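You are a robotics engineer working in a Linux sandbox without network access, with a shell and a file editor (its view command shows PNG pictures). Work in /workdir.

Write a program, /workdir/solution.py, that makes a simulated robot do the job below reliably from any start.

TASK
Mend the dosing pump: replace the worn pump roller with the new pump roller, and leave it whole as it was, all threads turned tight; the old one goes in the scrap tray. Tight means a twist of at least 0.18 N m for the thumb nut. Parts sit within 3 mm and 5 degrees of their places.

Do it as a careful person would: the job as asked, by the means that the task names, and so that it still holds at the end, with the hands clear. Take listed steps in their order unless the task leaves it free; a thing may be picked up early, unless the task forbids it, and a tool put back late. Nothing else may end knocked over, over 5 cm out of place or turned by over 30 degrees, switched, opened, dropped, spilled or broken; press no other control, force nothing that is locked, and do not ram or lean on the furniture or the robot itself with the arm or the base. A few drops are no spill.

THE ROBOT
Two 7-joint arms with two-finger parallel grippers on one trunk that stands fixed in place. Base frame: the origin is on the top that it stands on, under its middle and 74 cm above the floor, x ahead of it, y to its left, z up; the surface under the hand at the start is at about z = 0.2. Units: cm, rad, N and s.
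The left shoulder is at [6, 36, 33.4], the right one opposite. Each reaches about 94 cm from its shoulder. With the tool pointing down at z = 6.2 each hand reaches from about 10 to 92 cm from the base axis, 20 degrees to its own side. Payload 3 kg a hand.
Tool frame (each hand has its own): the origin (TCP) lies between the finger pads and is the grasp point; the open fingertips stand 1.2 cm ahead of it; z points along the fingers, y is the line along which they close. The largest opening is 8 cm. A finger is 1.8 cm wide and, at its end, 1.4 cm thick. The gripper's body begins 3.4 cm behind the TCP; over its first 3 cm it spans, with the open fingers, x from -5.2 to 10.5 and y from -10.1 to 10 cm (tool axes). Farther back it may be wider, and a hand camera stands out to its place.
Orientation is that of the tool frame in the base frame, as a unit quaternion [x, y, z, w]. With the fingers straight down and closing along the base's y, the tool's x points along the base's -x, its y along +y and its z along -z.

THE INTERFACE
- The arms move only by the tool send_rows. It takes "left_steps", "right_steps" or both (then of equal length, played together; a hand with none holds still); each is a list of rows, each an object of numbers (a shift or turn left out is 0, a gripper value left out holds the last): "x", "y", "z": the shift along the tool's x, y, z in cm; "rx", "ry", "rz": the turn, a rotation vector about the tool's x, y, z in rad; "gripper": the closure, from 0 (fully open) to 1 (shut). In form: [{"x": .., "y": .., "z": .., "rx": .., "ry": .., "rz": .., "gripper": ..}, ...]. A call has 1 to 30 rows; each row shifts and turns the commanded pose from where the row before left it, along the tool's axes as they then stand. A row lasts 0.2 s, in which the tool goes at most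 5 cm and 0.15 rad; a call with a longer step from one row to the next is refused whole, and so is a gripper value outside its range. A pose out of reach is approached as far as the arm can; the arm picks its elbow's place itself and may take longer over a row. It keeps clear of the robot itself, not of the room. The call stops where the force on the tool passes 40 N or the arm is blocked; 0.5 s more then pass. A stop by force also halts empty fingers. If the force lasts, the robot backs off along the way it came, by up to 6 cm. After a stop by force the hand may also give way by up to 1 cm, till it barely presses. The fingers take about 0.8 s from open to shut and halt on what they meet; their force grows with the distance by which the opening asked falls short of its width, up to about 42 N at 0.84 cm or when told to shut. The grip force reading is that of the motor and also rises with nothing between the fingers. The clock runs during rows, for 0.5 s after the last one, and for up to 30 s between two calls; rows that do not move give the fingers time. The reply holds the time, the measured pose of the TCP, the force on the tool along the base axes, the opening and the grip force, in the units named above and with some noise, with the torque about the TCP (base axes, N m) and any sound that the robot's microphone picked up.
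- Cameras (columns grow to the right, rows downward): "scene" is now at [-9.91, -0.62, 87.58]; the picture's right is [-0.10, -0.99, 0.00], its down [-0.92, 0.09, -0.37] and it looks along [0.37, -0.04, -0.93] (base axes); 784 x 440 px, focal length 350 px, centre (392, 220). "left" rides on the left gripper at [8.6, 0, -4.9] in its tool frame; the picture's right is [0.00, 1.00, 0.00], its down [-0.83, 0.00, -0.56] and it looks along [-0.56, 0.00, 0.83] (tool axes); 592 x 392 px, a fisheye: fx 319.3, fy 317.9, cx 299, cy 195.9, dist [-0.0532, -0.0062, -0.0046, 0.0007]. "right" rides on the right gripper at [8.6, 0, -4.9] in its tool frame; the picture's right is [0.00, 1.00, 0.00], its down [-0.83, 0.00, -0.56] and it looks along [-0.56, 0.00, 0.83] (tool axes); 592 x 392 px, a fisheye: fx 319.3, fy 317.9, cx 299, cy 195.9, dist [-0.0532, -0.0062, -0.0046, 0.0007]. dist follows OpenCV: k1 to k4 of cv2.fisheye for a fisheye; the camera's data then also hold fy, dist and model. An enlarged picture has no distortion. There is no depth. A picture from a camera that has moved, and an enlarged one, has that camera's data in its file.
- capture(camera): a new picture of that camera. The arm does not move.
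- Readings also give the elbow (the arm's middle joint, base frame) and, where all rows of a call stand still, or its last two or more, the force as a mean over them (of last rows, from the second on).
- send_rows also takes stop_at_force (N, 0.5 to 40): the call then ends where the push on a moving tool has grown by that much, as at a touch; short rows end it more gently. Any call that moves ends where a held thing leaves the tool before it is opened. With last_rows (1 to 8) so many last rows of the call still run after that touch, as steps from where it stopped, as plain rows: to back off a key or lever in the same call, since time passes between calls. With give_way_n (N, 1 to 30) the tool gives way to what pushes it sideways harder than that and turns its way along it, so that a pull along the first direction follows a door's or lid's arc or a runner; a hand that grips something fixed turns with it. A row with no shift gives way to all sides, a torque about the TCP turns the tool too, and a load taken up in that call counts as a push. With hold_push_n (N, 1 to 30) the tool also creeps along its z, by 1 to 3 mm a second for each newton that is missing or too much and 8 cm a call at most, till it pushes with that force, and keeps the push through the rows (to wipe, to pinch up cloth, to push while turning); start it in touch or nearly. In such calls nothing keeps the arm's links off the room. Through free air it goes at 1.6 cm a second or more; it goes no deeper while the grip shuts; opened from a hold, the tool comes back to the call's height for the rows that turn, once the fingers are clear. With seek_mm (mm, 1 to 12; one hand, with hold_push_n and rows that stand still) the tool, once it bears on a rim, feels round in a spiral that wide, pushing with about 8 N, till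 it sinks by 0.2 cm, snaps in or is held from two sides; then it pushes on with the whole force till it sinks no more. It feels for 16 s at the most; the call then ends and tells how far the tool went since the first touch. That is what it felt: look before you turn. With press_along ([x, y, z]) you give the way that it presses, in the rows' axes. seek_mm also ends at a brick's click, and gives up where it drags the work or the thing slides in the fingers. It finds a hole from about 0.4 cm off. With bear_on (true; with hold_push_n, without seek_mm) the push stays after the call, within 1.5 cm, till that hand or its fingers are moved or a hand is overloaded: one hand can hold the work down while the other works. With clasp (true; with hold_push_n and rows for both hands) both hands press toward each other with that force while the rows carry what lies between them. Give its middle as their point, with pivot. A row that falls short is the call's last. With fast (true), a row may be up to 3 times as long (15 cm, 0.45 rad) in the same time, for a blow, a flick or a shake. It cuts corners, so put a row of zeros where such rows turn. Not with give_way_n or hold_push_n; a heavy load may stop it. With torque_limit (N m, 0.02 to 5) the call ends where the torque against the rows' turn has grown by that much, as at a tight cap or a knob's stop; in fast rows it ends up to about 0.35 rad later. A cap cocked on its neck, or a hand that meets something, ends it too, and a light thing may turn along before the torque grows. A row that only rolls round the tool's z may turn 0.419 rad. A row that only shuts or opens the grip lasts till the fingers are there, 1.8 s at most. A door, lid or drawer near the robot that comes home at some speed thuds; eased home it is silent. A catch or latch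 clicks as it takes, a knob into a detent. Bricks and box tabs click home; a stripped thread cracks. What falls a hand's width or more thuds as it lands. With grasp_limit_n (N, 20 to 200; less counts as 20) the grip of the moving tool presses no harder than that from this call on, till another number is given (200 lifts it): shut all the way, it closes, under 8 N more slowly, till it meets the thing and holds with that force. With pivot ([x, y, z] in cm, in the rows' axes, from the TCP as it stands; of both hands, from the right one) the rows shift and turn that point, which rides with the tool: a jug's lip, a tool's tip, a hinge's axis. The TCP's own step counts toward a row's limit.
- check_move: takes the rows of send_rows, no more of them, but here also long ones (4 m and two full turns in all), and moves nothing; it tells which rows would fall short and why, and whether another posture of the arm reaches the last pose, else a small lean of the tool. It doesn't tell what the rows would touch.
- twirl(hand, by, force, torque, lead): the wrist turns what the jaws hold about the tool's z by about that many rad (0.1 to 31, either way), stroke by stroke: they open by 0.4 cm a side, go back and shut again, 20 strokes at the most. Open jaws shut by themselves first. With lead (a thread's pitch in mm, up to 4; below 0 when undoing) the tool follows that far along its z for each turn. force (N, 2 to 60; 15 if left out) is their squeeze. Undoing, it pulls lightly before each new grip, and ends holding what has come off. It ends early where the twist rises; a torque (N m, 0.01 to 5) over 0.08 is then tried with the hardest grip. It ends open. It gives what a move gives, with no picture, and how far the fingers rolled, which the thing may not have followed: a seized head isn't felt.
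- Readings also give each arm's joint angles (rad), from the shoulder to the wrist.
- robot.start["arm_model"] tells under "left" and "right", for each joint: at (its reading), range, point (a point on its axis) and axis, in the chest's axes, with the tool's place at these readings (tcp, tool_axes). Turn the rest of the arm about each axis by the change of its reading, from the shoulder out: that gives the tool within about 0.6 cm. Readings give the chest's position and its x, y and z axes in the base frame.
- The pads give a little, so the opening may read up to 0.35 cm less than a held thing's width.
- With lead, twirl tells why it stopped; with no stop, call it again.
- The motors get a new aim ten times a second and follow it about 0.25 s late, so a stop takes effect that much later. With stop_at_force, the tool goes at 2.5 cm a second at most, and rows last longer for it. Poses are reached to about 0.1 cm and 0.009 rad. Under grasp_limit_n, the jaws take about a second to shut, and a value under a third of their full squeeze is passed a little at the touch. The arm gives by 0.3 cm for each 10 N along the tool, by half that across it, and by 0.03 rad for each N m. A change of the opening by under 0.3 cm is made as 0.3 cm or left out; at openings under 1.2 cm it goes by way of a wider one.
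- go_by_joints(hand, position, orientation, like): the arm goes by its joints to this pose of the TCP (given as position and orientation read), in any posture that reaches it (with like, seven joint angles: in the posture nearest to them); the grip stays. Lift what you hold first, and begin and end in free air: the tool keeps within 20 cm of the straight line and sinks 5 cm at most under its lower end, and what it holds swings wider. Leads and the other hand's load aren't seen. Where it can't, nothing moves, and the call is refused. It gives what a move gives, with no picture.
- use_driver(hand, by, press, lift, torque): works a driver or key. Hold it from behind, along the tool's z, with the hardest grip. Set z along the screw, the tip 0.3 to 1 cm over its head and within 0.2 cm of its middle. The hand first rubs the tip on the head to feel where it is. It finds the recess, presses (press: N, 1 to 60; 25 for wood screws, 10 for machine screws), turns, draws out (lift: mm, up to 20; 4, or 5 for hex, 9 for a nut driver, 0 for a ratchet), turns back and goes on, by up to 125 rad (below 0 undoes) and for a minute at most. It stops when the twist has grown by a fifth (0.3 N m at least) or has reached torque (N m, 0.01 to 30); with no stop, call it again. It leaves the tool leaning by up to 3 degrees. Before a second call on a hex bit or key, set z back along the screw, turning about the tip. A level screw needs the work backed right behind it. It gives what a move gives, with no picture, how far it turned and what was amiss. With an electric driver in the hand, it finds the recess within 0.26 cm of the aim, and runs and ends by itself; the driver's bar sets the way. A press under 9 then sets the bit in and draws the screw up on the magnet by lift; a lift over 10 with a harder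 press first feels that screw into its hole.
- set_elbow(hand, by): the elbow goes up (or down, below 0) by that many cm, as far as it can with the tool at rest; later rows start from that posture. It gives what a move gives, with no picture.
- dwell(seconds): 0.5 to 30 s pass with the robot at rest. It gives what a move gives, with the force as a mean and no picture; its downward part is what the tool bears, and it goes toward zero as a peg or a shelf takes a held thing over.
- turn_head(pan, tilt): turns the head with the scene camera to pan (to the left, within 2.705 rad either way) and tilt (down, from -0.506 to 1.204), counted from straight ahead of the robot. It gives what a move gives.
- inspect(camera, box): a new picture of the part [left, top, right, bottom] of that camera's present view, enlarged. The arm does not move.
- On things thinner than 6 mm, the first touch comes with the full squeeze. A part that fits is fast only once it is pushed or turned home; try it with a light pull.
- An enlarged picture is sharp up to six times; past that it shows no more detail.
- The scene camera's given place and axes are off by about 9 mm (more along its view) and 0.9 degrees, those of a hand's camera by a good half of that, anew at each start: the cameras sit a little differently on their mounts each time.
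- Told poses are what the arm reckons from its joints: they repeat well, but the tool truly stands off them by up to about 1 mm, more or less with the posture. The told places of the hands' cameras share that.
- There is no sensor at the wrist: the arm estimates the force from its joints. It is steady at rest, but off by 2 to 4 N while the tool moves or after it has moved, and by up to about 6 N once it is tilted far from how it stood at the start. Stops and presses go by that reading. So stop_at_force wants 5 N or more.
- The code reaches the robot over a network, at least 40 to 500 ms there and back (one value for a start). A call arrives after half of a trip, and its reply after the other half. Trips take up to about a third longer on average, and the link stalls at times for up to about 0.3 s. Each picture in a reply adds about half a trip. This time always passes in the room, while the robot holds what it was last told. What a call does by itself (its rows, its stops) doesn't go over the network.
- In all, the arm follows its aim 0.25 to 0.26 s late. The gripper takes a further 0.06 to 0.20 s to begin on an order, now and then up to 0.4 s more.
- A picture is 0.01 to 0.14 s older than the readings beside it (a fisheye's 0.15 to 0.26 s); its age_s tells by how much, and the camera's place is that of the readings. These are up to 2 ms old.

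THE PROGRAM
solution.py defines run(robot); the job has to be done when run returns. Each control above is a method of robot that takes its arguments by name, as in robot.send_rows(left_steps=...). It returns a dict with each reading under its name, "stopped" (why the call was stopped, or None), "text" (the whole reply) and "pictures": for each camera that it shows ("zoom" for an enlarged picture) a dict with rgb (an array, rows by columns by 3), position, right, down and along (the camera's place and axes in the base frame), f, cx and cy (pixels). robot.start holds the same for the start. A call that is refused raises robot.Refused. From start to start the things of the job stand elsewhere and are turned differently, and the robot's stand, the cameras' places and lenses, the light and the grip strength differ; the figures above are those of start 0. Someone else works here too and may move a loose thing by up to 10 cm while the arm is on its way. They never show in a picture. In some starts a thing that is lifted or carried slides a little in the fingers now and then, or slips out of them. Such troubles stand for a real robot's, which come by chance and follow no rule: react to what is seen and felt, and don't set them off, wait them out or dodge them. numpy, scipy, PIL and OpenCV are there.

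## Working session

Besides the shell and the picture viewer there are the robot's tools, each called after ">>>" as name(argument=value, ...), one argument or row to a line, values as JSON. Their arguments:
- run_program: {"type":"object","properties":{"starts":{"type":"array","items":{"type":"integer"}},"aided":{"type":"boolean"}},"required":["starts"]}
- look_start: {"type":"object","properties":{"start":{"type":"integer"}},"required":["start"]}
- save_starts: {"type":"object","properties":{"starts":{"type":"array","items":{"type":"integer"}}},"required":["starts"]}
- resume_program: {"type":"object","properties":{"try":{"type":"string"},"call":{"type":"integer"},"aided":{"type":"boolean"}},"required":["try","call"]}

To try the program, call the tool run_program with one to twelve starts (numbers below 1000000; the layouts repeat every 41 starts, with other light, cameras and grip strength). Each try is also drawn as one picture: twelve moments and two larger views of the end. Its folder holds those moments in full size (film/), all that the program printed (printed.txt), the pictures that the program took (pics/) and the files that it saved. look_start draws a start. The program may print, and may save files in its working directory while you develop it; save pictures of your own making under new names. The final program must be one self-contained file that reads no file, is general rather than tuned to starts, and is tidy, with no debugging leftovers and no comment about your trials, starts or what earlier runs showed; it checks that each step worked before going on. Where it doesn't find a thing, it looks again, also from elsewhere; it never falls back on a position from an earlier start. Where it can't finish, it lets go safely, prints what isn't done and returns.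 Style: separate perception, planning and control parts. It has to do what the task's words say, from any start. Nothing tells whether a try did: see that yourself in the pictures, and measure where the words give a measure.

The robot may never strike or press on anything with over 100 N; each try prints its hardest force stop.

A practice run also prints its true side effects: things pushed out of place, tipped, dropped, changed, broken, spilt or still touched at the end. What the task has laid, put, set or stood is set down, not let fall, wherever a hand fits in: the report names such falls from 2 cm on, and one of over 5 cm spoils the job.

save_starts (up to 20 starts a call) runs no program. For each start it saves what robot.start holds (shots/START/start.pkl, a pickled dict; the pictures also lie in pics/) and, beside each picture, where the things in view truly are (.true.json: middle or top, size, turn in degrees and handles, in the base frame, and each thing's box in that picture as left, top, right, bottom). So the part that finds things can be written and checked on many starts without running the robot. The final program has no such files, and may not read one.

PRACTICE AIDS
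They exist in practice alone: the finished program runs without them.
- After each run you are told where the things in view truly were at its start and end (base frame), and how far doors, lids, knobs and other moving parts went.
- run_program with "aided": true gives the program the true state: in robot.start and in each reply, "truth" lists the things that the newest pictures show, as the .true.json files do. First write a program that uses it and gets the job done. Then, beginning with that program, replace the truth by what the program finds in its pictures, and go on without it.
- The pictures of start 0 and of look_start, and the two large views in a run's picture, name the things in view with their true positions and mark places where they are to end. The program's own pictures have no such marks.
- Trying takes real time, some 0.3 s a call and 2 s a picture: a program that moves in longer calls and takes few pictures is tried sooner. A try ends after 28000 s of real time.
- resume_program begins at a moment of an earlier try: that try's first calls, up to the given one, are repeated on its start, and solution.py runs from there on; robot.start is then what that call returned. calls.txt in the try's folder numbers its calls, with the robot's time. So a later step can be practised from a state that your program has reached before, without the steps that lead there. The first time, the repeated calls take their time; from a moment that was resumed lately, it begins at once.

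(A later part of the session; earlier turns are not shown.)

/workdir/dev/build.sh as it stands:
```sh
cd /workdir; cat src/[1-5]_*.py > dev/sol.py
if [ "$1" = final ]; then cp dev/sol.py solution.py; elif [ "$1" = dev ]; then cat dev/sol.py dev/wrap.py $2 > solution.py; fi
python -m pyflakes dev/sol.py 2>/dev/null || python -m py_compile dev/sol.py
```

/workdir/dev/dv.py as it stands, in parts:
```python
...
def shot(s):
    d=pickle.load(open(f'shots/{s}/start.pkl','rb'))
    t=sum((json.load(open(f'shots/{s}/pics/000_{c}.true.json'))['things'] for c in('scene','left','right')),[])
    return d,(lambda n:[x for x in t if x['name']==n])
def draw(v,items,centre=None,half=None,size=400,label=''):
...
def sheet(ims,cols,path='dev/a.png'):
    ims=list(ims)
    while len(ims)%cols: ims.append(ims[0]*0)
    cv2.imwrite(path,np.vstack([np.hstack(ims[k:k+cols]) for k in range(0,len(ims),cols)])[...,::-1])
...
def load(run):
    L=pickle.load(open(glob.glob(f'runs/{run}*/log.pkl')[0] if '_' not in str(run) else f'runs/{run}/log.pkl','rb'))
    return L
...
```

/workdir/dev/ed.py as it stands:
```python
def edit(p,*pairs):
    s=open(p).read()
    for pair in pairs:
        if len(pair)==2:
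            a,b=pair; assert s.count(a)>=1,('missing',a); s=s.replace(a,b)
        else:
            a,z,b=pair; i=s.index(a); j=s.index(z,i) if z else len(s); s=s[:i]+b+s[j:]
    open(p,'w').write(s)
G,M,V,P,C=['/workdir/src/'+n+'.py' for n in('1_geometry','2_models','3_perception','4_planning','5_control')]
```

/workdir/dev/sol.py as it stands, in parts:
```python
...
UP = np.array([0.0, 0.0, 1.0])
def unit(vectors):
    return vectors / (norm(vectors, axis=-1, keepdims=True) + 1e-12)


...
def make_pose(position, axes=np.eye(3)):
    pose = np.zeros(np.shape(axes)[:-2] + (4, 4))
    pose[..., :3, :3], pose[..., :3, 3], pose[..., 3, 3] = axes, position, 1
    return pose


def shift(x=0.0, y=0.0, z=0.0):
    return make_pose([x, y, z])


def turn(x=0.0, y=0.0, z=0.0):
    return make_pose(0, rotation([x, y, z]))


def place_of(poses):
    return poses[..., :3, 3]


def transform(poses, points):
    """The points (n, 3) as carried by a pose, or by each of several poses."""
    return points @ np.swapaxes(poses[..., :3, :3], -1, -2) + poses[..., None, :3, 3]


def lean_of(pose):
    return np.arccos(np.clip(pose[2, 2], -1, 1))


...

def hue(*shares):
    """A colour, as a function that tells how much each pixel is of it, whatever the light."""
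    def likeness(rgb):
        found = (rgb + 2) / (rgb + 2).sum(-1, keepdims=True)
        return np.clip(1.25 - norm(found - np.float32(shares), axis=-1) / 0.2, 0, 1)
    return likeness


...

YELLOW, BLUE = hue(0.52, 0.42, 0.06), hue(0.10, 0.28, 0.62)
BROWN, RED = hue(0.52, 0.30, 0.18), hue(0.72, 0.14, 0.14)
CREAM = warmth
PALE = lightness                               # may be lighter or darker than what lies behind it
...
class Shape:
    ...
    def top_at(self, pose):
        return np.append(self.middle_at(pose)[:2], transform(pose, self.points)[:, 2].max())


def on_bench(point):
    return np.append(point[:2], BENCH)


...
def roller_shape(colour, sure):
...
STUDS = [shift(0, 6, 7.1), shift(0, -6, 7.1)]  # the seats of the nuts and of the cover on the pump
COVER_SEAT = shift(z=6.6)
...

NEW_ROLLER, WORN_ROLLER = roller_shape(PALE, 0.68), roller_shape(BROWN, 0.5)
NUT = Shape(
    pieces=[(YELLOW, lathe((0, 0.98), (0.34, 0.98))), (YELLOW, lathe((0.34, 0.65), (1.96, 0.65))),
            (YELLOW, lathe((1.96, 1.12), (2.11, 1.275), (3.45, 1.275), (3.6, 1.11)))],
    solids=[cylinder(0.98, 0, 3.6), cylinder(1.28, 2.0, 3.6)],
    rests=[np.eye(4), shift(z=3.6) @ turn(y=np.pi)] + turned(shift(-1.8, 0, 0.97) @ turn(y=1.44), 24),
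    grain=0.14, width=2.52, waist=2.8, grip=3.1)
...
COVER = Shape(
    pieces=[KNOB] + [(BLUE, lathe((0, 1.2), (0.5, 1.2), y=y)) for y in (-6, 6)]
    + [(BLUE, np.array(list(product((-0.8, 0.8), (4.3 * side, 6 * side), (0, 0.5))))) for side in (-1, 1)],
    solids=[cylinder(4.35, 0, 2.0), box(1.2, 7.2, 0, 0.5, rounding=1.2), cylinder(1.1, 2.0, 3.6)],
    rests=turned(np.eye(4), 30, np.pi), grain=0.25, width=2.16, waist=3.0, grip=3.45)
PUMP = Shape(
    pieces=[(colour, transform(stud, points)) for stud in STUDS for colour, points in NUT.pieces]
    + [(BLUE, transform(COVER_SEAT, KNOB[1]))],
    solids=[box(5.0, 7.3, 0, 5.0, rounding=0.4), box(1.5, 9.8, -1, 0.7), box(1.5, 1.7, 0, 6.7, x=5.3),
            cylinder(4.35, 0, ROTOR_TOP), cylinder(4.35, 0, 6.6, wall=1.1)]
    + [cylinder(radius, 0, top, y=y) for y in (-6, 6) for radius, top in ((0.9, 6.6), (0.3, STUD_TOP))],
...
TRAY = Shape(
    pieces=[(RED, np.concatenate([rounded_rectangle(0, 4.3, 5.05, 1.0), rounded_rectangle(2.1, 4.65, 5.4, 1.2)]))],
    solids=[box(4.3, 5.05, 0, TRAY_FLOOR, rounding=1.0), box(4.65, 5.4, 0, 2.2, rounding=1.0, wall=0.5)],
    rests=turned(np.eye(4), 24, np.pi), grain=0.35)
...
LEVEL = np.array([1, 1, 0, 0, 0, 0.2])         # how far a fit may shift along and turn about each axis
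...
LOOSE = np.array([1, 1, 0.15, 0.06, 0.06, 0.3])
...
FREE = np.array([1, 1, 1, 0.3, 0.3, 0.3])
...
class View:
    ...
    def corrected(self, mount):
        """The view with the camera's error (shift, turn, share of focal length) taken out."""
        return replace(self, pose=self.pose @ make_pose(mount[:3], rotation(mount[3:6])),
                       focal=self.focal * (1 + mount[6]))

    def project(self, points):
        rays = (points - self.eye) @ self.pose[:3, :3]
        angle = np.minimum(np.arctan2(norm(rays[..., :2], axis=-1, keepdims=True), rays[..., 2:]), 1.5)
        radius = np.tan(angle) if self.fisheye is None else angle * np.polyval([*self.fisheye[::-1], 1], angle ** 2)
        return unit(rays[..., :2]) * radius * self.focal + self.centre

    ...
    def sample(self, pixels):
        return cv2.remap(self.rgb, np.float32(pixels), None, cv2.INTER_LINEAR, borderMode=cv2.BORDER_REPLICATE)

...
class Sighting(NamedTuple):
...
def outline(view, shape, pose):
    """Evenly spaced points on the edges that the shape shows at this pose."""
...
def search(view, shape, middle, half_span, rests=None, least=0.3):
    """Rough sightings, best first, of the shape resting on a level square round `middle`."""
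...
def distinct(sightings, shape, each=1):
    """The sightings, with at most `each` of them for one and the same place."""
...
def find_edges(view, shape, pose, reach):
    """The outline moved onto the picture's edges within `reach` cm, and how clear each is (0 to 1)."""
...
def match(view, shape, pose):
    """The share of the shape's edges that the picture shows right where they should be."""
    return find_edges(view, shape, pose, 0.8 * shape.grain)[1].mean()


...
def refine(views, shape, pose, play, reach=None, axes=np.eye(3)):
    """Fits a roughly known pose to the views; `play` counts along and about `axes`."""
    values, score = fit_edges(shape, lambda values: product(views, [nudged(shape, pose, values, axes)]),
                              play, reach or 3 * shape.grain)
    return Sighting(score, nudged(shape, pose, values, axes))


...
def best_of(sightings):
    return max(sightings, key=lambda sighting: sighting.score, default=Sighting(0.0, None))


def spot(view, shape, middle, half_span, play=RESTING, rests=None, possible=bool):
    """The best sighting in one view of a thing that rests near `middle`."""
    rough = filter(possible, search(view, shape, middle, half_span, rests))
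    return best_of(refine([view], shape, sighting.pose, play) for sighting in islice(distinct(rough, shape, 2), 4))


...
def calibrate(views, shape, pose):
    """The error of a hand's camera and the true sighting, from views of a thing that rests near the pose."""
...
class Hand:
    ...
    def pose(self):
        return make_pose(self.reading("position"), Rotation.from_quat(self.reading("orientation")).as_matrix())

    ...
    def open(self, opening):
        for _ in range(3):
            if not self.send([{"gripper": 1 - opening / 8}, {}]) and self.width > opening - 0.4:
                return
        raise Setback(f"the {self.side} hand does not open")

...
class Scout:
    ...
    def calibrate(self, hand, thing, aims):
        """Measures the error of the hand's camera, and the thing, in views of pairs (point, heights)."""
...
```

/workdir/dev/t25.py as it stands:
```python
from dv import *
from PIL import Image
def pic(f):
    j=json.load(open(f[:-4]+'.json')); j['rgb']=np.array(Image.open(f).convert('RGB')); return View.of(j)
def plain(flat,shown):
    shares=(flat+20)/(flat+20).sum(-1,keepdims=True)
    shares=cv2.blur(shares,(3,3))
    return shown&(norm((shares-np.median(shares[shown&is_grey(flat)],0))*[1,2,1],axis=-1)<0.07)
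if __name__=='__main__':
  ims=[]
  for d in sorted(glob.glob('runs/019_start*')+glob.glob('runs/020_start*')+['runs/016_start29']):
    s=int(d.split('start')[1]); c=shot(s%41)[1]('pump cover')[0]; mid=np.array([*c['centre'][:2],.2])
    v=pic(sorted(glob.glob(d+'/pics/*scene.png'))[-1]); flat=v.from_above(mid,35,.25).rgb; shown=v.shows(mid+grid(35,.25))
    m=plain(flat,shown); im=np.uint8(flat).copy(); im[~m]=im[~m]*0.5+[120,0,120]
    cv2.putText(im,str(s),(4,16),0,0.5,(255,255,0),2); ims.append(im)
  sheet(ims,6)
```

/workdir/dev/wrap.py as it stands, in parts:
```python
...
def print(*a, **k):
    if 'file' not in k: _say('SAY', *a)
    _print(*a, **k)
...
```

View /workdir/dev/a.png

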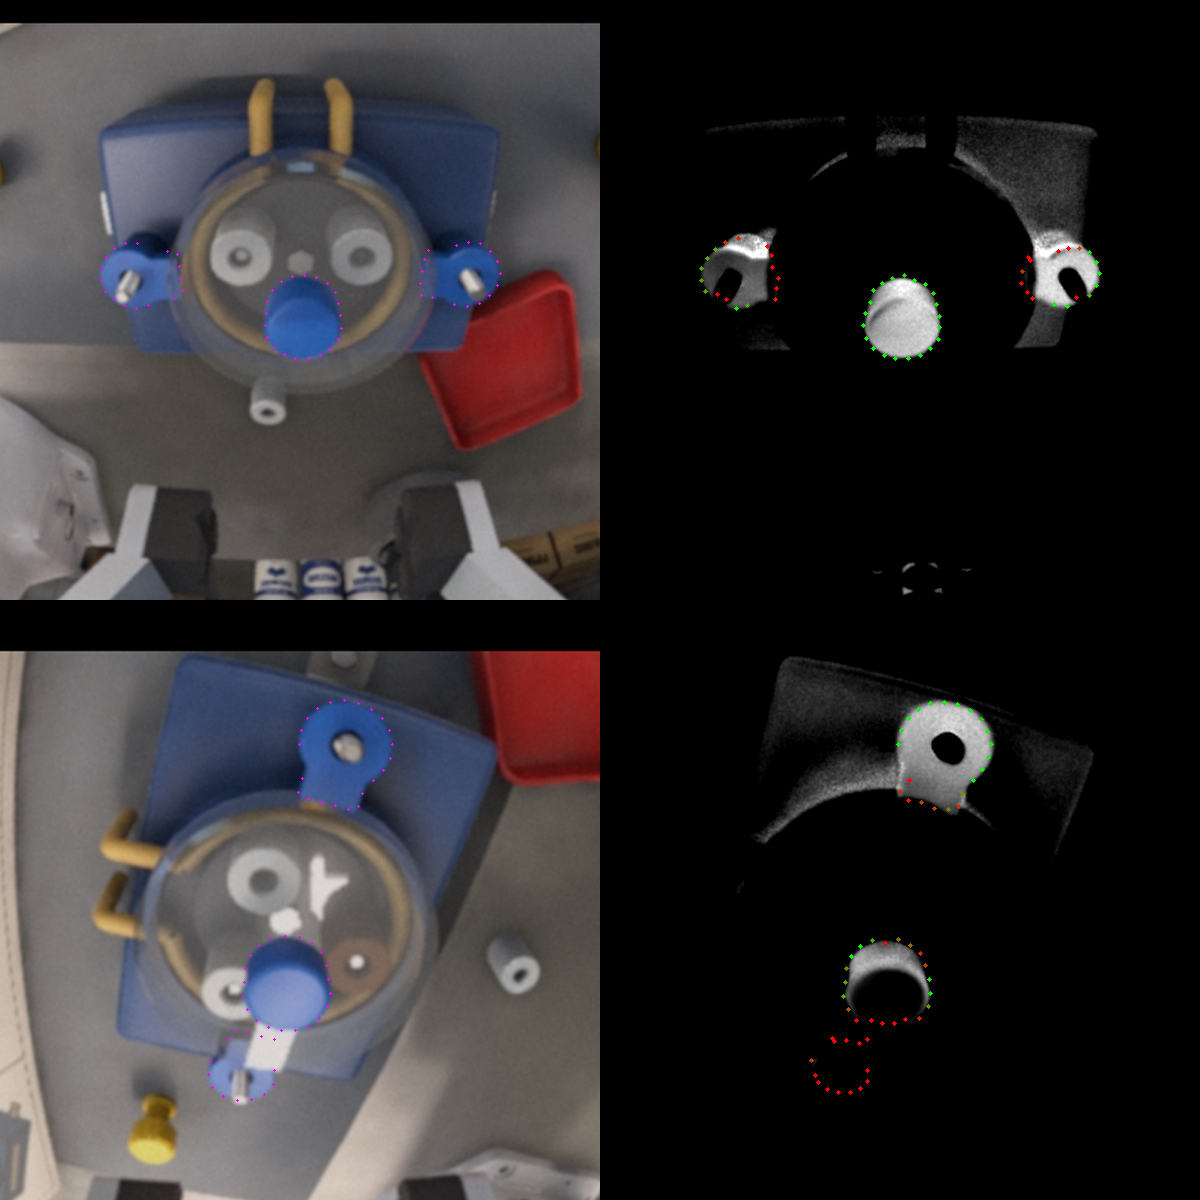

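```bash
cd /workdir && cat > dev/t31.py <<'EOF'
# calibrate every recorded unaided run once -> dev/cal.pkl
from t25 import *
from multiprocessing import Pool
def one(d):
    s=int(d.split('start')[1]); c=shot(s%41)[1]('pump cover')[0]; mid=np.array([*c['centre'][:2],.2])
    fs=[f for f in sorted(glob.glob(d+'/pics/*.png')) if ('right' in f or 'left' in f) and '/000_' not in f]
    side=fs[0].split('_')[-1]; fs=[f for f in fs if f.endswith(side)]
    vs=[pic(f) for f in fs[:5]]
    m,sg=calibrate(vs,PUMP,make_pose(mid)@turn(z=np.radians(c['yaw']+90)))
    return d,(fs,m,sg)
if __name__=='__main__':
    ds=sorted(sum((glob.glob(f'runs/{n}_start*') for n in('019','020','022','023')),[]))
    with Pool(2) as p: R=dict(p.map(one,ds))
    pickle.dump(R,open('dev/cal.pkl','wb'))
    for d,(fs,m,sg) in R.items(): print(d,len(fs),round(float(sg.score),2),m[:3])
EOF
OMP_NUM_THREADS=1 python3 dev/t31.py
```

```text
runs/019_start30 88 0.82 [ 0.08  0.29 -0.08]
runs/019_start31 93 0.84 [ 0.17 -0.2   0.13]
runs/019_start32 88 0.84 [0.16 0.09 0.4 ]
runs/019_start33 88 0.89 [-0.36  0.61  0.27]
runs/019_start34 88 0.86 [ 0.35  0.27 -0.69]
runs/019_start35 88 0.84 [0.07 0.3  1.24]
runs/019_start36 88 0.89 [-0.21  0.12  0.  ]
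runs/019_start37 88 0.83 [-0.86 -0.28 -0.81]
runs/019_start38 99 0.85 [0.1  0.3  0.51]
runs/019_start39 96 0.85 [ 0.68  0.06 -0.15]
runs/019_start40 90 0.83 [0.18 0.15 0.3 ]
runs/020_start41 88 0.9 [-0.03 -0.11  0.23]
runs/020_start42 88 0.83 [ 0.03 -0.1   0.28]
runs/020_start43 89 0.85 [-0.04  0.23 -0.31]
runs/020_start45 90 0.87 [-0.22 -0.19 -0.33]
runs/020_start52 94 0.87 [0.   0.06 1.06]
runs/020_start54 90 0.87 [-0.04 -0.11 -0.58]
runs/020_start58 102 0.85 [ 0.18 -0.24 -0.78]
runs/020_start64 90 0.89 [ 0.13  0.14 -0.8 ]
runs/020_start67 94 0.88 [-0.07 -0.23  0.98]
runs/020_start68 93 0.85 [-0.07  0.42 -1.02]
runs/020_start69 147 0.85 [0.28 0.32 0.26]
runs/020_start81 88 0.84 [-0.04  0.11  0.46]
runs/022_start104 88 0.85 [ 0.06 -0.26  0.26]
runs/022_start105 90 0.84 [ 0.24  0.1  -0.41]
runs/022_start106 88 0.86 [ 0.11 -0.05 -0.93]
runs/022_start109 90 0.8 [-0.07 -0.17  0.  ]
runs/022_start110 90 0.84 [ 0.07 -0.32  0.51]
runs/022_start111 88 0.8 [0.38 0.13 0.42]
runs/022_start119 88 0.89 [-0.13 -0.16  0.07]
runs/022_start69 90 0.89 [0.26 0.2  0.26]
runs/022_start85 88 0.88 [0.29 0.02 0.38]
runs/022_start86 90 0.87 [ 0.28  0.05 -0.51]
runs/022_start87 88 0.8 [-0.34 -0.49  0.96]
runs/022_start88 88 0.86 [ 0.24  0.22 -0.56]
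runs/023_start100 87 0.83 [-0.22 -0.08  1.3 ]
runs/023_start122 96 0.86 [-0.2  -0.15 -1.47]
runs/023_start38 88 0.84 [0.07 0.28 0.5 ]
runs/023_start67 96 0.88 [-0.08 -0.24  1.  ]
runs/023_start89 88 0.83 [ 0.1  -0.53 -0.13]
runs/023_start90 88 0.83 [-0.28 -0.73 -0.36]
runs/023_start91 88 0.86 [-0.35  0.35 -0.59]
runs/023_start92 88 0.82 [ 0.35  0.27 -1.32]
runs/023_start93 95 0.87 [-0.01 -0.35  0.2 ]
runs/023_start94 89 0.89 [ 0.23 -0.36 -0.44]
runs/023_start97 88 0.82 [ 0.28 -0.04  0.64]
runs/023_start99 94 0.87 [0.27 0.3  0.07]
```

```bash
cd /workdir && cat > dev/t32.py <<'EOF'
# poses of every examined thing in the runs with the plain 88-picture sequence -> dev/exam.pkl
from t25 import *
from multiprocessing import Pool
R=pickle.load(open('dev/cal.pkl','rb'))
SH=dict(tray=TRAY,new=NEW_ROLLER,worn=WORN_ROLLER,nut=NUT,cover=COVER)
ROLES=[('tray',5,0,None),('new',7,0,None),('nut',9,7.1,11),('nut',15,0,None),('nut',17,7.1,19),('nut',23,0,None),('cover',25,6.6,27),('cover',31,0,None),
 ('worn',34,5.6,33),('worn',36,5.6,38),('tray',41,0,None),('worn',44,.35,None),('new',48,0,50),('new',55,5.6,None),('cover',57,0,59),('cover',64,6.6,None),
 ('nut',66,0,68),('nut',73,7.1,None),('nut',75,0,77),('nut',82,7.1,None),('worn',84,.35,None)]
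CAM=make_pose([8.6,0,-4.9],np.transpose([[0,1,0],unit(np.array([-.83,0,-.56])),unit(np.array([-.56,0,.83]))]))
def one(d):
    fs,m,sg=R[d]; out=[]; pin=None
    for name,i,level,extra in ROLES:
        if len(fs)!=88 and i>25: break
        if len(fs)!=88 and i==25: extra=None
        sh=SH[name]; vs=[pic(f).corrected(m) for f in fs[i:i+2]]
        tcp=np.mean([place_of(v.pose@inv(CAM)) for v in vs],0)
        if level==6.6: c=[sg.pose@COVER_SEAT]
        elif level==7.1: c=[min(sg.pose@STUDS,key=lambda p:norm(place_of(p)-tcp))]
        elif name=='new' and level>5: c=[pin]
        else: c=[x.pose for v in vs for x in islice(distinct(search(v,sh,on_bench(tcp)+level*UP,5),sh,2),3)]
        b=best_of(refine(vs,sh,p,FREE,.8) for p in c)
        if name=='worn' and level>5: pin=b.pose
        out.append((name,i,b.pose,[i,i+1]+([extra] if extra else [])))
    return d,out
if __name__=='__main__':
    ds=[d for d in R if len(R[d][0])==88 or d.endswith('100')]
    with Pool(2) as p: E=dict(p.map(one,ds))
    pickle.dump(E,open('dev/exam.pkl','wb'))
    print(' '*8,' '.join(f'{n[:3]}{i:<5}' for n,i,_,_ in ROLES))
    for d,out in E.items():
        fs,m,_=R[d]
        print(f'{d[5:8]}/{d[14:]:4}',' '.join('%-8s'%('-' if p is None else '/'.join('%02d'%min(99,100*match(pic(fs[k]).corrected(m),SH[n],p)) for k in ks)) for n,i,p,ks in out))
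EOF
time OMP_NUM_THREADS=1 python3 dev/t32.py
```

```text
         tra5     new7     nut9     nut15    nut17    nut23    cov25    cov31    wor34    wor36    tra41    wor44    new48    new55    cov57    cov64    nut66    nut73    nut75    nut82    wor84   
019/30   92/88    94/91    93/84/88 95/88    86/89/86 87/90    78/67/62 78/66    81/85/81 86/77/74 81/86    60/68    95/92/92 90/83    79/80/79 71/78    80/93/85 92/94    83/91/85 94/88    63/86   
019/32   80/90    69/89    94/96/95 94/93    96/93/92 89/86    68/61/60 76/87    83/75/74 76/81/83 84/76    61/81    88/84/88 94/94    86/79/76 66/72    93/93/86 95/92    86/90/91 91/96    65/69   
019/33   77/95    92/93    94/93/93 93/94    93/94/86 93/90    69/72/64 76/82    75/84/82 84/81/76 85/78    66/68    91/86/77 96/88    87/83/74 72/75    91/93/93 72/92    91/85/90 93/95    75/67   
019/34   94/82    93/84    93/78/87 94/92    92/95/91 92/88    55/72/61 81/86    79/82/79 81/80/82 88/85    65/86    91/91/94 90/93    83/87/71 69/71    88/90/91 79/93    90/92/88 95/94    80/76   
019/35   88/76    96/87    91/87/92 90/84    73/93/93 88/95    70/63/59 72/80    79/85/77 84/82/76 88/89    80/84    93/90/85 78/87    74/78/60 69/71    89/92/88 73/92    93/93/94 89/94    79/89   
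019/36   93/80    89/89    91/83/85 91/94    94/94/90 93/89    51/72/70 77/85    85/76/79 78/81/80 87/84    79/87    96/85/91 93/92    77/86/77 69/50    92/92/94 94/93    93/77/93 70/91    60/88   
019/37   92/92    77/89    95/93/93 90/70    70/95/88 85/84    59/72/69 80/70    74/76/76 76/79/78 88/82    91/85    86/89/85 76/92    82/71/73 73/59    68/92/72 85/96    86/87/88 93/94    65/77   
020/41   88/92    76/90    91/89/92 91/90    94/94/93 94/77    68/76/72 77/86    86/81/83 81/83/77 88/86    75/88    91/92/85 90/91    84/81/77 71/74    92/93/94 93/91    92/93/93 83/91    73/91   
020/42   92/95    68/91    95/67/87 88/89    69/92/81 87/92    61/67/64 86/74    75/72/78 73/83/80 84/76    91/65    93/79/86 90/83    87/80/67 62/64    89/85/87 65/95    92/59/92 66/94    90/57   
020/81   96/82    92/82    93/94/89 94/94    94/92/93 89/88    66/72/60 67/74    78/79/74 77/75/71 87/94    79/69    94/80/92 93/95    84/85/76 69/73    93/93/93 94/93    93/82/87 85/91    78/66   
022/104  89/95    91/88    80/94/91 94/86    94/96/90 89/94    69/61/66 78/87    85/82/74 82/75/74 80/84    80/86    82/93/86 80/86    86/85/74 66/69    84/94/92 76/91    93/92/92 94/95    83/76   
022/106  80/80    89/92    90/93/94 89/77    93/91/89 82/86    68/74/60 81/81    83/81/80 79/73/77 70/88    68/67    92/82/86 81/94    82/81/78 68/75    91/84/85 76/92    86/89/72 92/91    61/57   
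022/111  94/86    84/83    93/94/90 93/92    92/90/90 89/86    38/69/65 73/76    76/79/70 79/77/69 86/89    54/67    84/85/87 92/89    65/76/70 67/66    91/93/93 91/92    89/83/91 72/95    90/70   
022/119  96/87    91/87    95/94/91 76/93    91/93/89 92/81    72/66/68 78/72    76/72/72 75/85/72 90/85    72/82    91/90/90 76/95    79/71/76 69/57    84/89/90 94/93    90/93/81 82/94    76/91   
022/85   96/91    84/81    92/93/83 95/91    92/95/84 92/90    55/72/66 79/80    82/77/77 80/86/81 76/87    81/62    86/82/87 87/76    83/72/77 74/73    94/91/94 95/92    89/88/92 63/94    60/62   
022/87   86/81    90/91    93/93/91 94/93    91/90/91 91/90    68/61/51 73/68    79/77/78 76/81/79 86/88    90/78    94/87/93 93/93    60/75/68 63/62    87/95/93 92/93    92/92/82 90/93    84/86   
022/88   96/90    84/80    95/69/89 94/89    69/93/84 94/93    51/70/61 74/73    76/71/80 76/75/78 86/81    69/76    76/81/76 90/74    65/83/71 65/70    91/95/92 95/86    92/90/81 79/95    75/59   
023/100  86/85    85/92    94/96/91 94/94    92/91/83 92/93    57/42   
023/38   84/90    94/81    94/84/91 95/93    87/90/91 94/96    75/64/59 68/82    77/76/79 75/78/77 84/85    81/52    88/95/95 86/86    85/80/73 68/73    84/94/86 94/93    94/96/94 89/91    46/55   
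023/89   95/95    72/89    65/96/89 89/93    93/92/91 94/62    43/65/52 78/79    77/83/66 79/73/81 84/85    62/76    93/89/91 83/75    80/86/77 59/59    80/93/90 68/92    93/89/84 92/91    75/84   
023/90   78/95    76/90    92/93/89 93/92    92/91/90 79/94    74/70/66 79/85    80/81/79 83/83/81 83/90    88/64    89/89/88 89/87    77/85/77 62/72    95/91/93 83/94    94/80/67 91/93    66/74   
023/91   91/89    84/90    92/91/88 94/89    94/92/95 90/89    58/74/68 82/82    79/84/81 83/77/75 73/87    86/57    87/78/86 78/87    82/84/79 66/68    87/93/93 79/94    92/86/88 77/92    60/85   
023/92   86/96    94/83    93/96/90 95/87    94/93/90 86/94    70/50/58 69/81    75/78/77 75/77/77 80/87    82/93    90/90/79 81/89    73/81/68 65/59    83/94/94 96/95    94/89/83 91/91    82/86   
023/97   90/95    91/74    92/95/93 91/85    95/94/90 94/96    70/61/65 77/84    77/79/77 79/76/76 87/73    55/84    95/83/87 90/81    75/87/66 66/70    86/83/93 91/94    94/91/85 92/93    85/70   
real	1m44.552s
user	3m10.850s
sys	0m1.228s
```

```bash
cd /workdir && cat > dev/t33.py <<'EOF'
from t25 import *
from t32 import R,SH,CAM
from multiprocessing import Pool
E=pickle.load(open('dev/exam.pkl','rb'))
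def recolour(sh,old,new):
    return replace(sh,pieces=[(new if c is old else c,p) for c,p in sh.pieces])
def ex(w,c,k):
    return lambda rgb:k*np.log(np.maximum(rgb@np.float32(w),0)+c)
CAND={'old':BLUE,'a':ex([-.6,-.6,1],10,.6),'b':ex([-.6,-.6,1],20,.6),'c':ex([-.6,-.6,1],20,1.0),'d':ex([-.55,-.55,1],40,1.0),'e':ex([-.65,-.65,1],15,.7),'f':ex([-.6,-.6,1],60,1.5)}
def one(d):
    fs,m,sg=R[d]; res={}
    V=lambda k:pic(fs[k]).corrected(m)
    for key,col in CAND.items():
        sh=recolour(COVER,BLUE,col); r={}
        for n,i,p,ks in E[d]:
            if n=='cover':
                vs=[V(k) for k in ks]; s=refine(vs[:2],sh,shift(.1,-.1,.1)@p,FREE,.8)
                e=inv(sg.pose@COVER_SEAT)@s.pose
                r[i]=(s.score,min(match(v,sh,s.pose) for v in vs),norm(place_of(e)[:2]),abs(e[2,3]) if i in(25,64) else abs(s.pose[2,3]-.2),lean_of(s.pose),abs(e[0,1]))
        # false sightings: on the open pump and on the bench while the cover is on the pump
        fp=[]
        if len(fs)==88:
            for k,lv in((34,6.6),(35,6.6),(5,0),(7,0),(15,0),(23,0)):
                v=V(k); tcp=place_of(v.pose@inv(CAM))
                ro=search(v,sh,(place_of(sg.pose) if lv else on_bench(tcp))+lv*UP,3 if lv else 12,least=.15)
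                true=[p for n,i,p,ks in E[d] if i==(31 if lv else 25)][0]
                ro=[x for x in ro if norm(v.project(sh.top_at(x.pose))-v.project(sh.top_at(true)))>25]
                fp.append(best_of(refine([v],sh,x.pose,LOOSE) for x in islice(distinct(ro,sh,2),4)).score)
        res[key]=(r,fp)
    return d,res
if __name__=='__main__':
    with Pool(2) as p: A=dict(p.map(one,list(E)))
    for key in CAND:
        print('==',key)
        for idx in((25,),(64,),(31,57)):
            x=np.array([A[d][key][0][i] for d in A for i in idx if i in A[d][key][0]])
            print(idx,'score min/med %.2f %.2f'%(x[:,0].min(),np.median(x[:,0])),'worst view %.2f'%x[:,1].min(),'xy %.3f/%.3f z %.3f/%.3f lean %.3f/%.3f yaw %.3f/%.3f'%tuple(np.transpose([x[:,2:].mean(0),x[:,2:].max(0)]).ravel()))
        fp=np.array([A[d][key][1] for d in A if A[d][key][1]]); print('false max',fp.max(0),'mean',fp.mean(0))
EOF
time OMP_NUM_THREADS=1 python3 dev/t33.py
```

```text
== old
(25,) score min/med 0.50 0.65 worst view 0.38 xy 0.025/0.045 z 0.032/0.075 lean 0.007/0.014 yaw 0.001/0.004
(64,) score min/med 0.60 0.68 worst view 0.50 xy 0.063/0.104 z 0.029/0.078 lean 0.008/0.017 yaw 0.004/0.013
(31, 57) score min/med 0.68 0.81 worst view 0.60 xy 17.669/29.277 z 0.167/0.307 lean 0.009/0.031 yaw 0.663/1.000
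false max [0.22 0.19 0.2  0.3  0.29 0.31] mean [0.15 0.15 0.13 0.14 0.14 0.11]
== a
(25,) score min/med 0.79 0.83 worst view 0.73 xy 0.025/0.046 z 0.032/0.075 lean 0.007/0.013 yaw 0.001/0.004
(64,) score min/med 0.79 0.83 worst view 0.75 xy 0.060/0.100 z 0.029/0.073 lean 0.007/0.011 yaw 0.003/0.011
(31, 57) score min/med 0.81 0.89 worst view 0.73 xy 17.667/29.281 z 0.168/0.303 lean 0.009/0.033 yaw 0.663/1.000
false max [0.33 0.35 0.3  0.35 0.3  0.35] mean [0.25 0.24 0.19 0.22 0.2  0.2 ]
== b
(25,) score min/med 0.77 0.82 worst view 0.70 xy 0.025/0.045 z 0.031/0.074 lean 0.006/0.012 yaw 0.001/0.004
(64,) score min/med 0.77 0.82 worst view 0.72 xy 0.060/0.100 z 0.030/0.076 lean 0.007/0.011 yaw 0.003/0.010
(31, 57) score min/med 0.80 0.88 worst view 0.72 xy 17.666/29.282 z 0.167/0.303 lean 0.009/0.034 yaw 0.663/1.000
false max [0.28 0.32 0.24 0.31 0.26 0.32] mean [0.23 0.22 0.17 0.19 0.17 0.17]
== c
(25,) score min/med 0.80 0.84 worst view 0.72 xy 0.024/0.043 z 0.032/0.074 lean 0.006/0.010 yaw 0.001/0.004
(64,) score min/med 0.79 0.84 worst view 0.74 xy 0.060/0.103 z 0.030/0.072 lean 0.007/0.012 yaw 0.003/0.011
(31, 57) score min/med 0.81 0.89 worst view 0.73 xy 17.667/29.281 z 0.168/0.303 lean 0.009/0.034 yaw 0.663/1.000
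false max [0.34 0.34 0.32 0.35 0.3  0.36] mean [0.26 0.25 0.19 0.22 0.2  0.2 ]
== d
(25,) score min/med 0.78 0.84 worst view 0.72 xy 0.024/0.044 z 0.031/0.071 lean 0.007/0.013 yaw 0.001/0.004
(64,) score min/med 0.78 0.84 worst view 0.75 xy 0.061/0.102 z 0.028/0.076 lean 0.007/0.012 yaw 0.003/0.011
(31, 57) score min/med 0.81 0.89 worst view 0.71 xy 17.667/29.281 z 0.169/0.301 lean 0.009/0.033 yaw 0.663/1.000
false max [0.33 0.35 0.23 0.32 0.27 0.33] mean [0.25 0.24 0.17 0.2  0.18 0.19]
== e
(25,) score min/med 0.77 0.81 worst view 0.69 xy 0.025/0.045 z 0.032/0.076 lean 0.006/0.012 yaw 0.001/0.004
(64,) score min/med 0.78 0.83 worst view 0.74 xy 0.061/0.101 z 0.029/0.076 lean 0.007/0.012 yaw 0.003/0.011
(31, 57) score min/med 0.78 0.87 worst view 0.69 xy 17.666/29.278 z 0.168/0.302 lean 0.009/0.033 yaw 0.663/1.000
false max [0.29 0.31 0.29 0.31 0.27 0.35] mean [0.24 0.22 0.18 0.2  0.18 0.17]
== f
(25,) score min/med 0.79 0.84 worst view 0.71 xy 0.025/0.042 z 0.032/0.075 lean 0.006/0.010 yaw 0.001/0.004
(64,) score min/med 0.78 0.83 worst view 0.74 xy 0.061/0.105 z 0.028/0.078 lean 0.006/0.012 yaw 0.003/0.011
(31, 57) score min/med 0.80 0.88 worst view 0.71 xy 17.666/29.281 z 0.167/0.306 lean 0.009/0.033 yaw 0.663/1.000
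false max [0.28 0.32 0.26 0.32 0.26 0.33] mean [0.24 0.23 0.17 0.2  0.16 0.17]
real	5m54.968s
user	11m29.731s
sys	0m0.875s
```

```bash
cd /workdir && cat > dev/t34.py <<'EOF'
from t33 import *
ims=[]
for d,i,k in(('runs/023_start38',84,84),('runs/023_start38',84,85),('runs/022_start111',44,44),('runs/023_start97',44,44),('runs/022_start106',84,85),('runs/020_start42',84,85)):
    fs,m,sg=R[d]; v=pic(fs[k]).corrected(m); pose=[p for n,j,p,ks in E[d] if j==i][0]; sh=WORN_ROLLER
    px=v.project(transform(pose,sh.points)); centre=(px.min(0)+px.max(0))/2; half=np.ptp(px,axis=0).max()*0.9
    ims.append(draw(v,[],centre,half,300))
    b=replace(v,rgb=np.repeat(255*BROWN(v.rgb)[...,None],3,-1))
    im=draw(b,[],centre,half,300); kk=150/half
    e,cl=find_edges(v,sh,pose,.08)
    for p,q in zip(e.pixels,cl): cv2.circle(im,tuple(np.rint((p-centre)*kk+150).astype(int).tolist()),2,(int(255*(1-q)),int(255*q),0),-1)
    ims.append(im)
    o=outline(v,sh,pose); s=o.colours==0
    print(np.median(v.sample((o.pixels-3*o.normals)[None,s])[0],0),np.median(v.sample((o.pixels+3*o.normals)[None,s])[0],0))
sheet(ims,4)
EOF
OMP_NUM_THREADS=1 python3 dev/t34.py
```

```text
[80.77 52.46 31.39] [98.71 40.56 40.05]
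[103.39  70.36  45.  ] [103.86  42.02  41.88]
[77.23 47.66 25.83] [104.81  43.28  39.16]
[85.91 47.14 26.55] [164.88  76.    69.97]
[101.3   61.63  36.19] [141.52  65.53  66.97]
[105.21  62.84  40.21] [179.97  85.05  79.55]
```

View /workdir/dev/a.png

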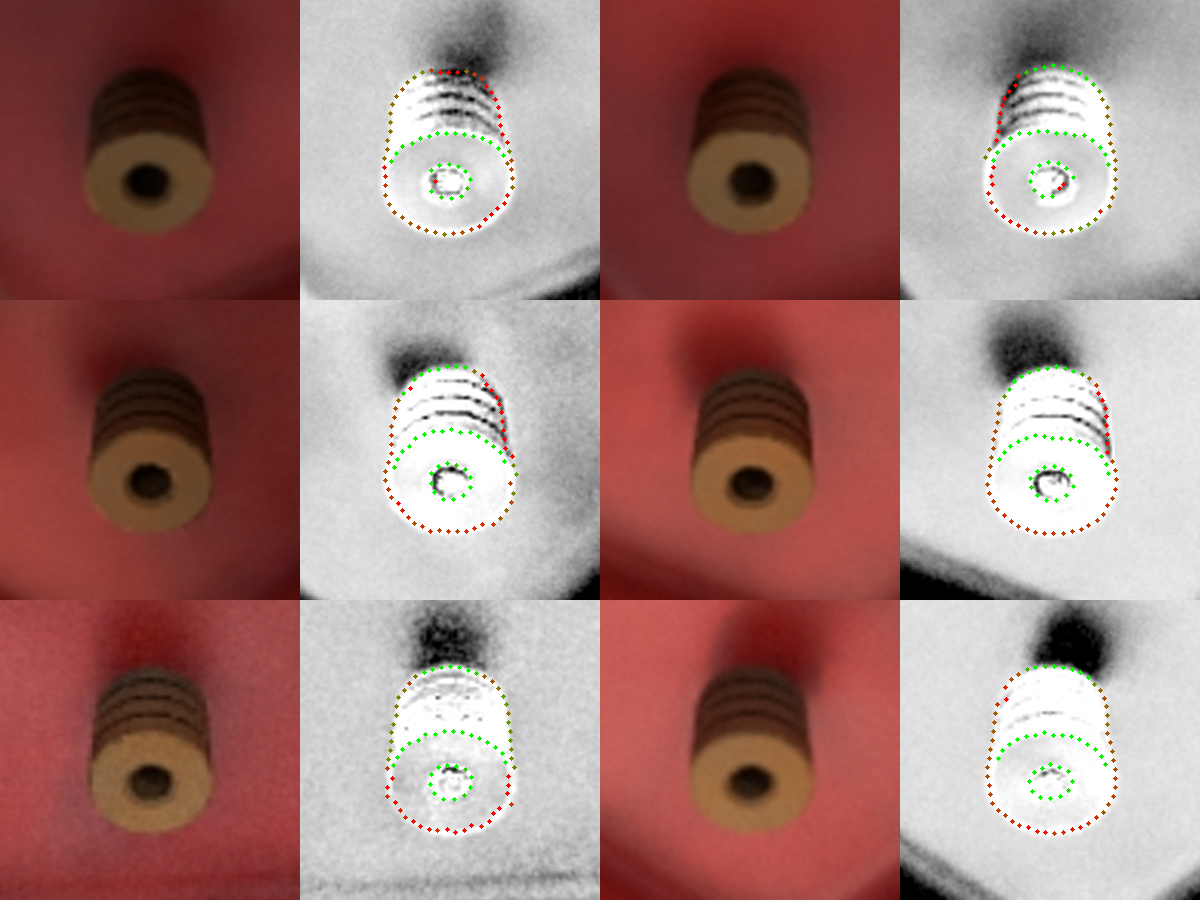

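```bash
cd /workdir && cat > dev/t35.py <<'EOF'
from t33 import *
def hw(shares,w):
    def likeness(rgb):
        found = (rgb + 2) / (rgb + 2).sum(-1, keepdims=True)
        return np.clip(1.25 - norm((found - np.float32(shares))*np.float32(w), axis=-1) / 0.2, 0, 1)
    return likeness
CAND={'old':BROWN,'a':hw((.5,.32,.18),(1,2,1)),'b':hw((.5,.32,.18),(1,1,1)),'c':hw((.51,.32,.17),(1,1.6,1)),'d':hw((.51,.33,.16),(1,1,1)),'e':hw((.51,.315,.175),(1,2,1))}
def one(d):
    fs,m,sg=R[d]; res={}
    V=lambda k:pic(fs[k]).corrected(m)
    for key,col in CAND.items():
        sh=recolour(WORN_ROLLER,BROWN,col); r={}
        for n,i,p,ks in E[d]:
            if n=='worn':
                vs=[V(k) for k in ks]; s=refine(vs[:2],sh,shift(.1,-.1,.1)@p,FREE,.8)
                e=inv(sg.pose)@s.pose
                r[i]=(s.score,min(match(v,sh,s.pose) for v in vs),abs(norm(place_of(e)[:2])-2.2),abs(e[2,3]-(5.6 if i<40 else .35)),np.sin(lean_of(s.pose)))
        fp=[]
        for k,lv in((55,5.6),(56,5.6),(5,0),(7,0),(15,0),(31,0)):
            v=V(k); tcp=place_of(v.pose@inv(CAM))
            ro=search(v,sh,(place_of(sg.pose) if lv else on_bench(tcp))+lv*UP,4 if lv else 7)
            fp.append(best_of(refine([v],sh,x.pose,LOOSE) for x in islice(distinct(ro,sh,2),4)).score)
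        res[key]=(r,fp)
    return d,res
if __name__=='__main__':
    with Pool(2) as p: A=dict(p.map(one,[d for d in E if len(R[d][0])==88]))
    for key in CAND:
        print('==',key)
        for idx in((34,36),(44,84)):
            x=np.array([A[d][key][0][i] for d in A for i in idx if i in A[d][key][0]])
            print(idx,'score min/med %.2f %.2f'%(x[:,0].min(),np.median(x[:,0])),'worst view %.2f'%x[:,1].min(),'xy %.3f/%.3f z %.3f/%.3f lean %.3f/%.3f'%tuple(np.transpose([x[:,2:].mean(0),x[:,2:].max(0)]).ravel()))
        fp=np.array([A[d][key][1] for d in A if A[d][key][1]]); print('false max',fp.max(0),'mean',fp.mean(0))
EOF
time OMP_NUM_THREADS=1 python3 dev/t35.py
```

```text
== old
(34, 36) score min/med 0.72 0.79 worst view 0.65 xy 0.027/0.105 z 0.022/0.082 lean 0.021/0.050
(44, 84) score min/med 0.51 0.74 worst view 0.47 xy 16.674/20.313 z 0.051/0.095 lean 0.022/0.039
false max [0.45 0.41 0.43 0.48 0.39 0.34] mean [0.31 0.3  0.37 0.15 0.28 0.12]
== a
(34, 36) score min/med 0.72 0.80 worst view 0.63 xy 0.027/0.104 z 0.021/0.079 lean 0.021/0.049
(44, 84) score min/med 0.77 0.89 worst view 0.76 xy 16.674/20.315 z 0.050/0.099 lean 0.021/0.036
false max [0.52 0.54 0.38 0.53 0.37 0.35] mean [0.41 0.35 0.22 0.15 0.22 0.11]
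== b
(34, 36) score min/med 0.70 0.78 worst view 0.63 xy 0.027/0.105 z 0.022/0.080 lean 0.021/0.049
(44, 84) score min/med 0.67 0.84 worst view 0.64 xy 16.674/20.310 z 0.049/0.090 lean 0.022/0.040
false max [0.52 0.55 0.41 0.52 0.38 0.35] mean [0.41 0.36 0.35 0.17 0.28 0.14]
== c
(34, 36) score min/med 0.73 0.79 worst view 0.64 xy 0.027/0.101 z 0.021/0.082 lean 0.021/0.045
(44, 84) score min/med 0.77 0.89 worst view 0.74 xy 16.674/20.311 z 0.050/0.094 lean 0.020/0.037
false max [0.47 0.41 0.4  0.49 0.38 0.32] mean [0.32 0.31 0.3  0.15 0.26 0.12]
== d
(34, 36) score min/med 0.72 0.79 worst view 0.64 xy 0.027/0.108 z 0.021/0.074 lean 0.021/0.047
(44, 84) score min/med 0.70 0.85 worst view 0.67 xy 16.674/20.315 z 0.050/0.093 lean 0.022/0.038
false max [0.44 0.37 0.42 0.47 0.38 0.34] mean [0.3  0.29 0.36 0.15 0.28 0.13]
== e
(34, 36) score min/med 0.75 0.81 worst view 0.66 xy 0.026/0.101 z 0.021/0.075 lean 0.021/0.044
(44, 84) score min/med 0.77 0.90 worst view 0.77 xy 16.673/20.313 z 0.051/0.100 lean 0.020/0.037
false max [0.46 0.41 0.38 0.49 0.38 0.34] mean [0.32 0.3  0.25 0.14 0.22 0.11]
real	1m37.533s
user	3m2.133s
sys	0m1.805s
```

```bash
cd /workdir && cp dev/sol.py dev/sol21.py && python3 - <<'EOF'
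import sys; sys.path.insert(0,'dev')
from ed import *
edit(M,('def hue(*shares):','def hue(*shares, weights=1):'),
("norm(found - np.float32(shares), axis=-1) / 0.2","norm((found - np.float32(shares)) * np.float32(weights), axis=-1) / 0.2"),
('''YELLOW, BLUE = hue(0.52, 0.42, 0.06), hue(0.10, 0.28, 0.62)
BROWN, RED = hue(0.52, 0.30, 0.18), hue(0.72, 0.14, 0.14)
''','''def blueness(rgb):
    return 1.5 * np.log(np.maximum(rgb @ np.float32([-0.6, -0.6, 1]), 0) + 60)


YELLOW, RED = hue(0.52, 0.42, 0.06), hue(0.72, 0.14, 0.14)
BROWN = hue(0.51, 0.315, 0.175, weights=(1, 2, 1))  # the share of green tells it from a shining red
BLUE = blueness                                # stands out against a duller blue, even where it shines
'''),
("roller_shape(BROWN, 0.5)","roller_shape(BROWN, 0.56)"),
("grain=0.25, width=2.16","grain=0.25, sure=0.6, width=2.16"))
EOF
sh dev/build.sh; cat > dev/t36.py <<'EOF'
# pump from the head, calibration and held cover: old against new
from t25 import *
import sol,sol21
from multiprocessing import Pool
R=pickle.load(open('dev/cal.pkl','rb'))
def one(d):
    fs,m,sg=R[d]; out=[]
    for S in(sol21,sol):
        v=pic(d+'/pics/000_scene.png'); z=pic(sorted(glob.glob(d+'/pics/*zoom.png'))[0])
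        ro=list(islice(S.distinct(S.search(v,S.PUMP,np.array([35,0,.2]),75),S.PUMP),3))
        good=[x for x in ro if norm(place_of(x.pose-sg.pose))<6]; bad=[x.score for x in ro if norm(place_of(x.pose-sg.pose))>=6]
        p=S.spot(z,S.PUMP,place_of(good[0].pose),3,LEVEL) if good else Sighting(0,None)
        mm,s=S.calibrate([pic(f) for f in fs[:5]],S.PUMP,p.pose if p.score>.5 else sg.pose)
        out+=[good[0].score if good else 0,max(bad,default=0),p.score,s.score,norm(place_of(s.pose-sg.pose)),norm((mm-m)[:3])]
    return d,out
if __name__=='__main__':
    with Pool(2) as p: A=p.map(one,list(R))
    for d,o in A: print(d[5:].ljust(14),np.array(o[:6]),np.array(o[6:]))
EOF
time OMP_NUM_THREADS=1 python3 dev/t36.py
```

```text
019_start30    [0.9  0.46 0.91 0.82 0.   0.01] [0.91 0.52 0.92 0.82 0.   0.01]
019_start31    [0.9  0.37 0.93 0.84 0.   0.01] [0.94 0.51 0.93 0.86 0.   0.01]
019_start32    [0.92 0.44 0.91 0.84 0.   0.01] [0.94 0.53 0.91 0.86 0.   0.01]
019_start33    [0.77 0.44 0.92 0.89 0.   0.01] [0.79 0.54 0.92 0.9  0.   0.02]
019_start34    [0.77 0.4  0.89 0.86 0.   0.01] [0.8  0.51 0.9  0.87 0.   0.  ]
019_start35    [0.86 0.42 0.89 0.84 0.   0.  ] [0.88 0.51 0.89 0.85 0.   0.  ]
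019_start36    [0.91 0.37 0.89 0.89 0.   0.01] [0.93 0.52 0.89 0.89 0.   0.  ]
019_start37    [0.91 0.39 0.92 0.83 0.   0.  ] [0.94 0.52 0.93 0.84 0.   0.01]
019_start38    [0.9  0.36 0.93 0.84 0.   0.01] [0.93 0.5  0.94 0.86 0.   0.02]
019_start39    [0.78 0.38 0.87 0.85 0.   0.01] [0.79 0.49 0.87 0.86 0.   0.01]
019_start40    [0.82 0.38 0.94 0.83 0.   0.02] [0.84 0.52 0.94 0.84 0.   0.01]
020_start41    [0.92 0.43 0.87 0.9  0.   0.02] [0.94 0.53 0.87 0.91 0.   0.01]
020_start42    [0.83 0.41 0.9  0.82 0.   0.  ] [0.84 0.51 0.92 0.86 0.   0.01]
020_start43    [0.83 0.4  0.94 0.85 0.   0.01] [0.86 0.51 0.94 0.87 0.   0.01]
020_start45    [0.68 0.39 0.91 0.87 0.   0.01] [0.75 0.48 0.92 0.88 0.   0.01]
020_start52    [0.89 0.38 0.87 0.87 0.   0.01] [0.9  0.47 0.87 0.87 0.   0.01]
020_start54    [0.89 0.42 0.91 0.87 0.   0.01] [0.91 0.5  0.91 0.88 0.   0.01]
020_start58    [0.89 0.4  0.91 0.85 0.   0.  ] [0.91 0.5  0.92 0.86 0.   0.01]
020_start64    [0.83 0.4  0.89 0.89 0.   0.  ] [0.85 0.49 0.89 0.9  0.   0.01]
020_start67    [0.91 0.41 0.9  0.88 0.   0.01] [0.93 0.48 0.9  0.88 0.   0.01]
020_start68    [0.8  0.39 0.86 0.85 0.   0.01] [0.84 0.49 0.87 0.87 0.   0.01]
020_start69    [0.77 0.36 0.91 0.85 0.   0.  ] [0.81 0.47 0.9  0.88 0.   0.01]
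020_start81    [0.87 0.41 0.9  0.84 0.   0.01] [0.88 0.52 0.9  0.86 0.   0.01]
022_start104   [0.8  0.4  0.89 0.85 0.   0.  ] [0.82 0.51 0.9  0.87 0.   0.  ]
022_start105   [0.76 0.36 0.88 0.84 0.   0.01] [0.83 0.46 0.89 0.88 0.   0.  ]
022_start106   [0.93 0.44 0.87 0.86 0.   0.  ] [0.94 0.54 0.88 0.86 0.   0.  ]
022_start109   [0.77 0.35 0.92 0.8  0.   0.  ] [0.81 0.44 0.92 0.83 0.   0.01]
022_start110   [0.85 0.39 0.83 0.84 0.   0.  ] [0.9  0.49 0.88 0.88 0.   0.01]
022_start111   [0.84 0.41 0.92 0.8  0.   0.  ] [0.88 0.5  0.94 0.83 0.   0.01]
022_start119   [0.9  0.44 0.89 0.88 0.   0.01] [0.92 0.54 0.89 0.9  0.   0.01]
022_start69    [0.77 0.36 0.9  0.89 0.   0.01] [0.81 0.47 0.9  0.91 0.   0.  ]
022_start85    [0.81 0.42 0.92 0.87 0.   0.01] [0.82 0.52 0.92 0.88 0.   0.  ]
022_start86    [0.53 0.46 0.71 0.87 0.   0.01] [0.57 0.44 0.72 0.88 0.   0.01]
022_start87    [0.77 0.41 0.89 0.8  0.   0.01] [0.87 0.43 0.91 0.85 0.   0.01]
022_start88    [0.81 0.41 0.91 0.86 0.   0.  ] [0.85 0.52 0.91 0.88 0.   0.  ]
023_start100   [0.9  0.41 0.91 0.83 0.   0.01] [0.92 0.52 0.91 0.88 0.   0.02]
023_start122   [0.84 0.39 0.91 0.86 0.   0.  ] [0.87 0.53 0.92 0.87 0.   0.01]
023_start38    [0.9  0.36 0.93 0.84 0.   0.  ] [0.93 0.5  0.94 0.85 0.   0.01]
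023_start67    [0.91 0.41 0.9  0.88 0.   0.  ] [0.93 0.48 0.9  0.88 0.   0.  ]
023_start89    [0.92 0.37 0.88 0.83 0.   0.01] [0.95 0.5  0.89 0.87 0.   0.01]
023_start90    [0.92 0.43 0.94 0.83 0.   0.01] [0.94 0.53 0.94 0.84 0.   0.01]
023_start91    [0.86 0.4  0.91 0.85 0.   0.01] [0.88 0.53 0.91 0.87 0.   0.01]
023_start92    [0.93 0.45 0.9  0.82 0.   0.01] [0.94 0.52 0.9  0.83 0.   0.01]
023_start93    [0.86 0.39 0.9  0.87 0.   0.01] [0.91 0.47 0.9  0.87 0.   0.01]
023_start94    [0.85 0.4  0.92 0.89 0.   0.01] [0.89 0.53 0.93 0.9  0.   0.01]
023_start97    [0.8  0.38 0.93 0.82 0.   0.01] [0.85 0.51 0.93 0.85 0.   0.01]
023_start99    [0.88 0.37 0.94 0.87 0.   0.01] [0.93 0.52 0.94 0.87 0.   0.01]
real	2m20.692s
user	4m28.935s
sys	0m3.738s
```

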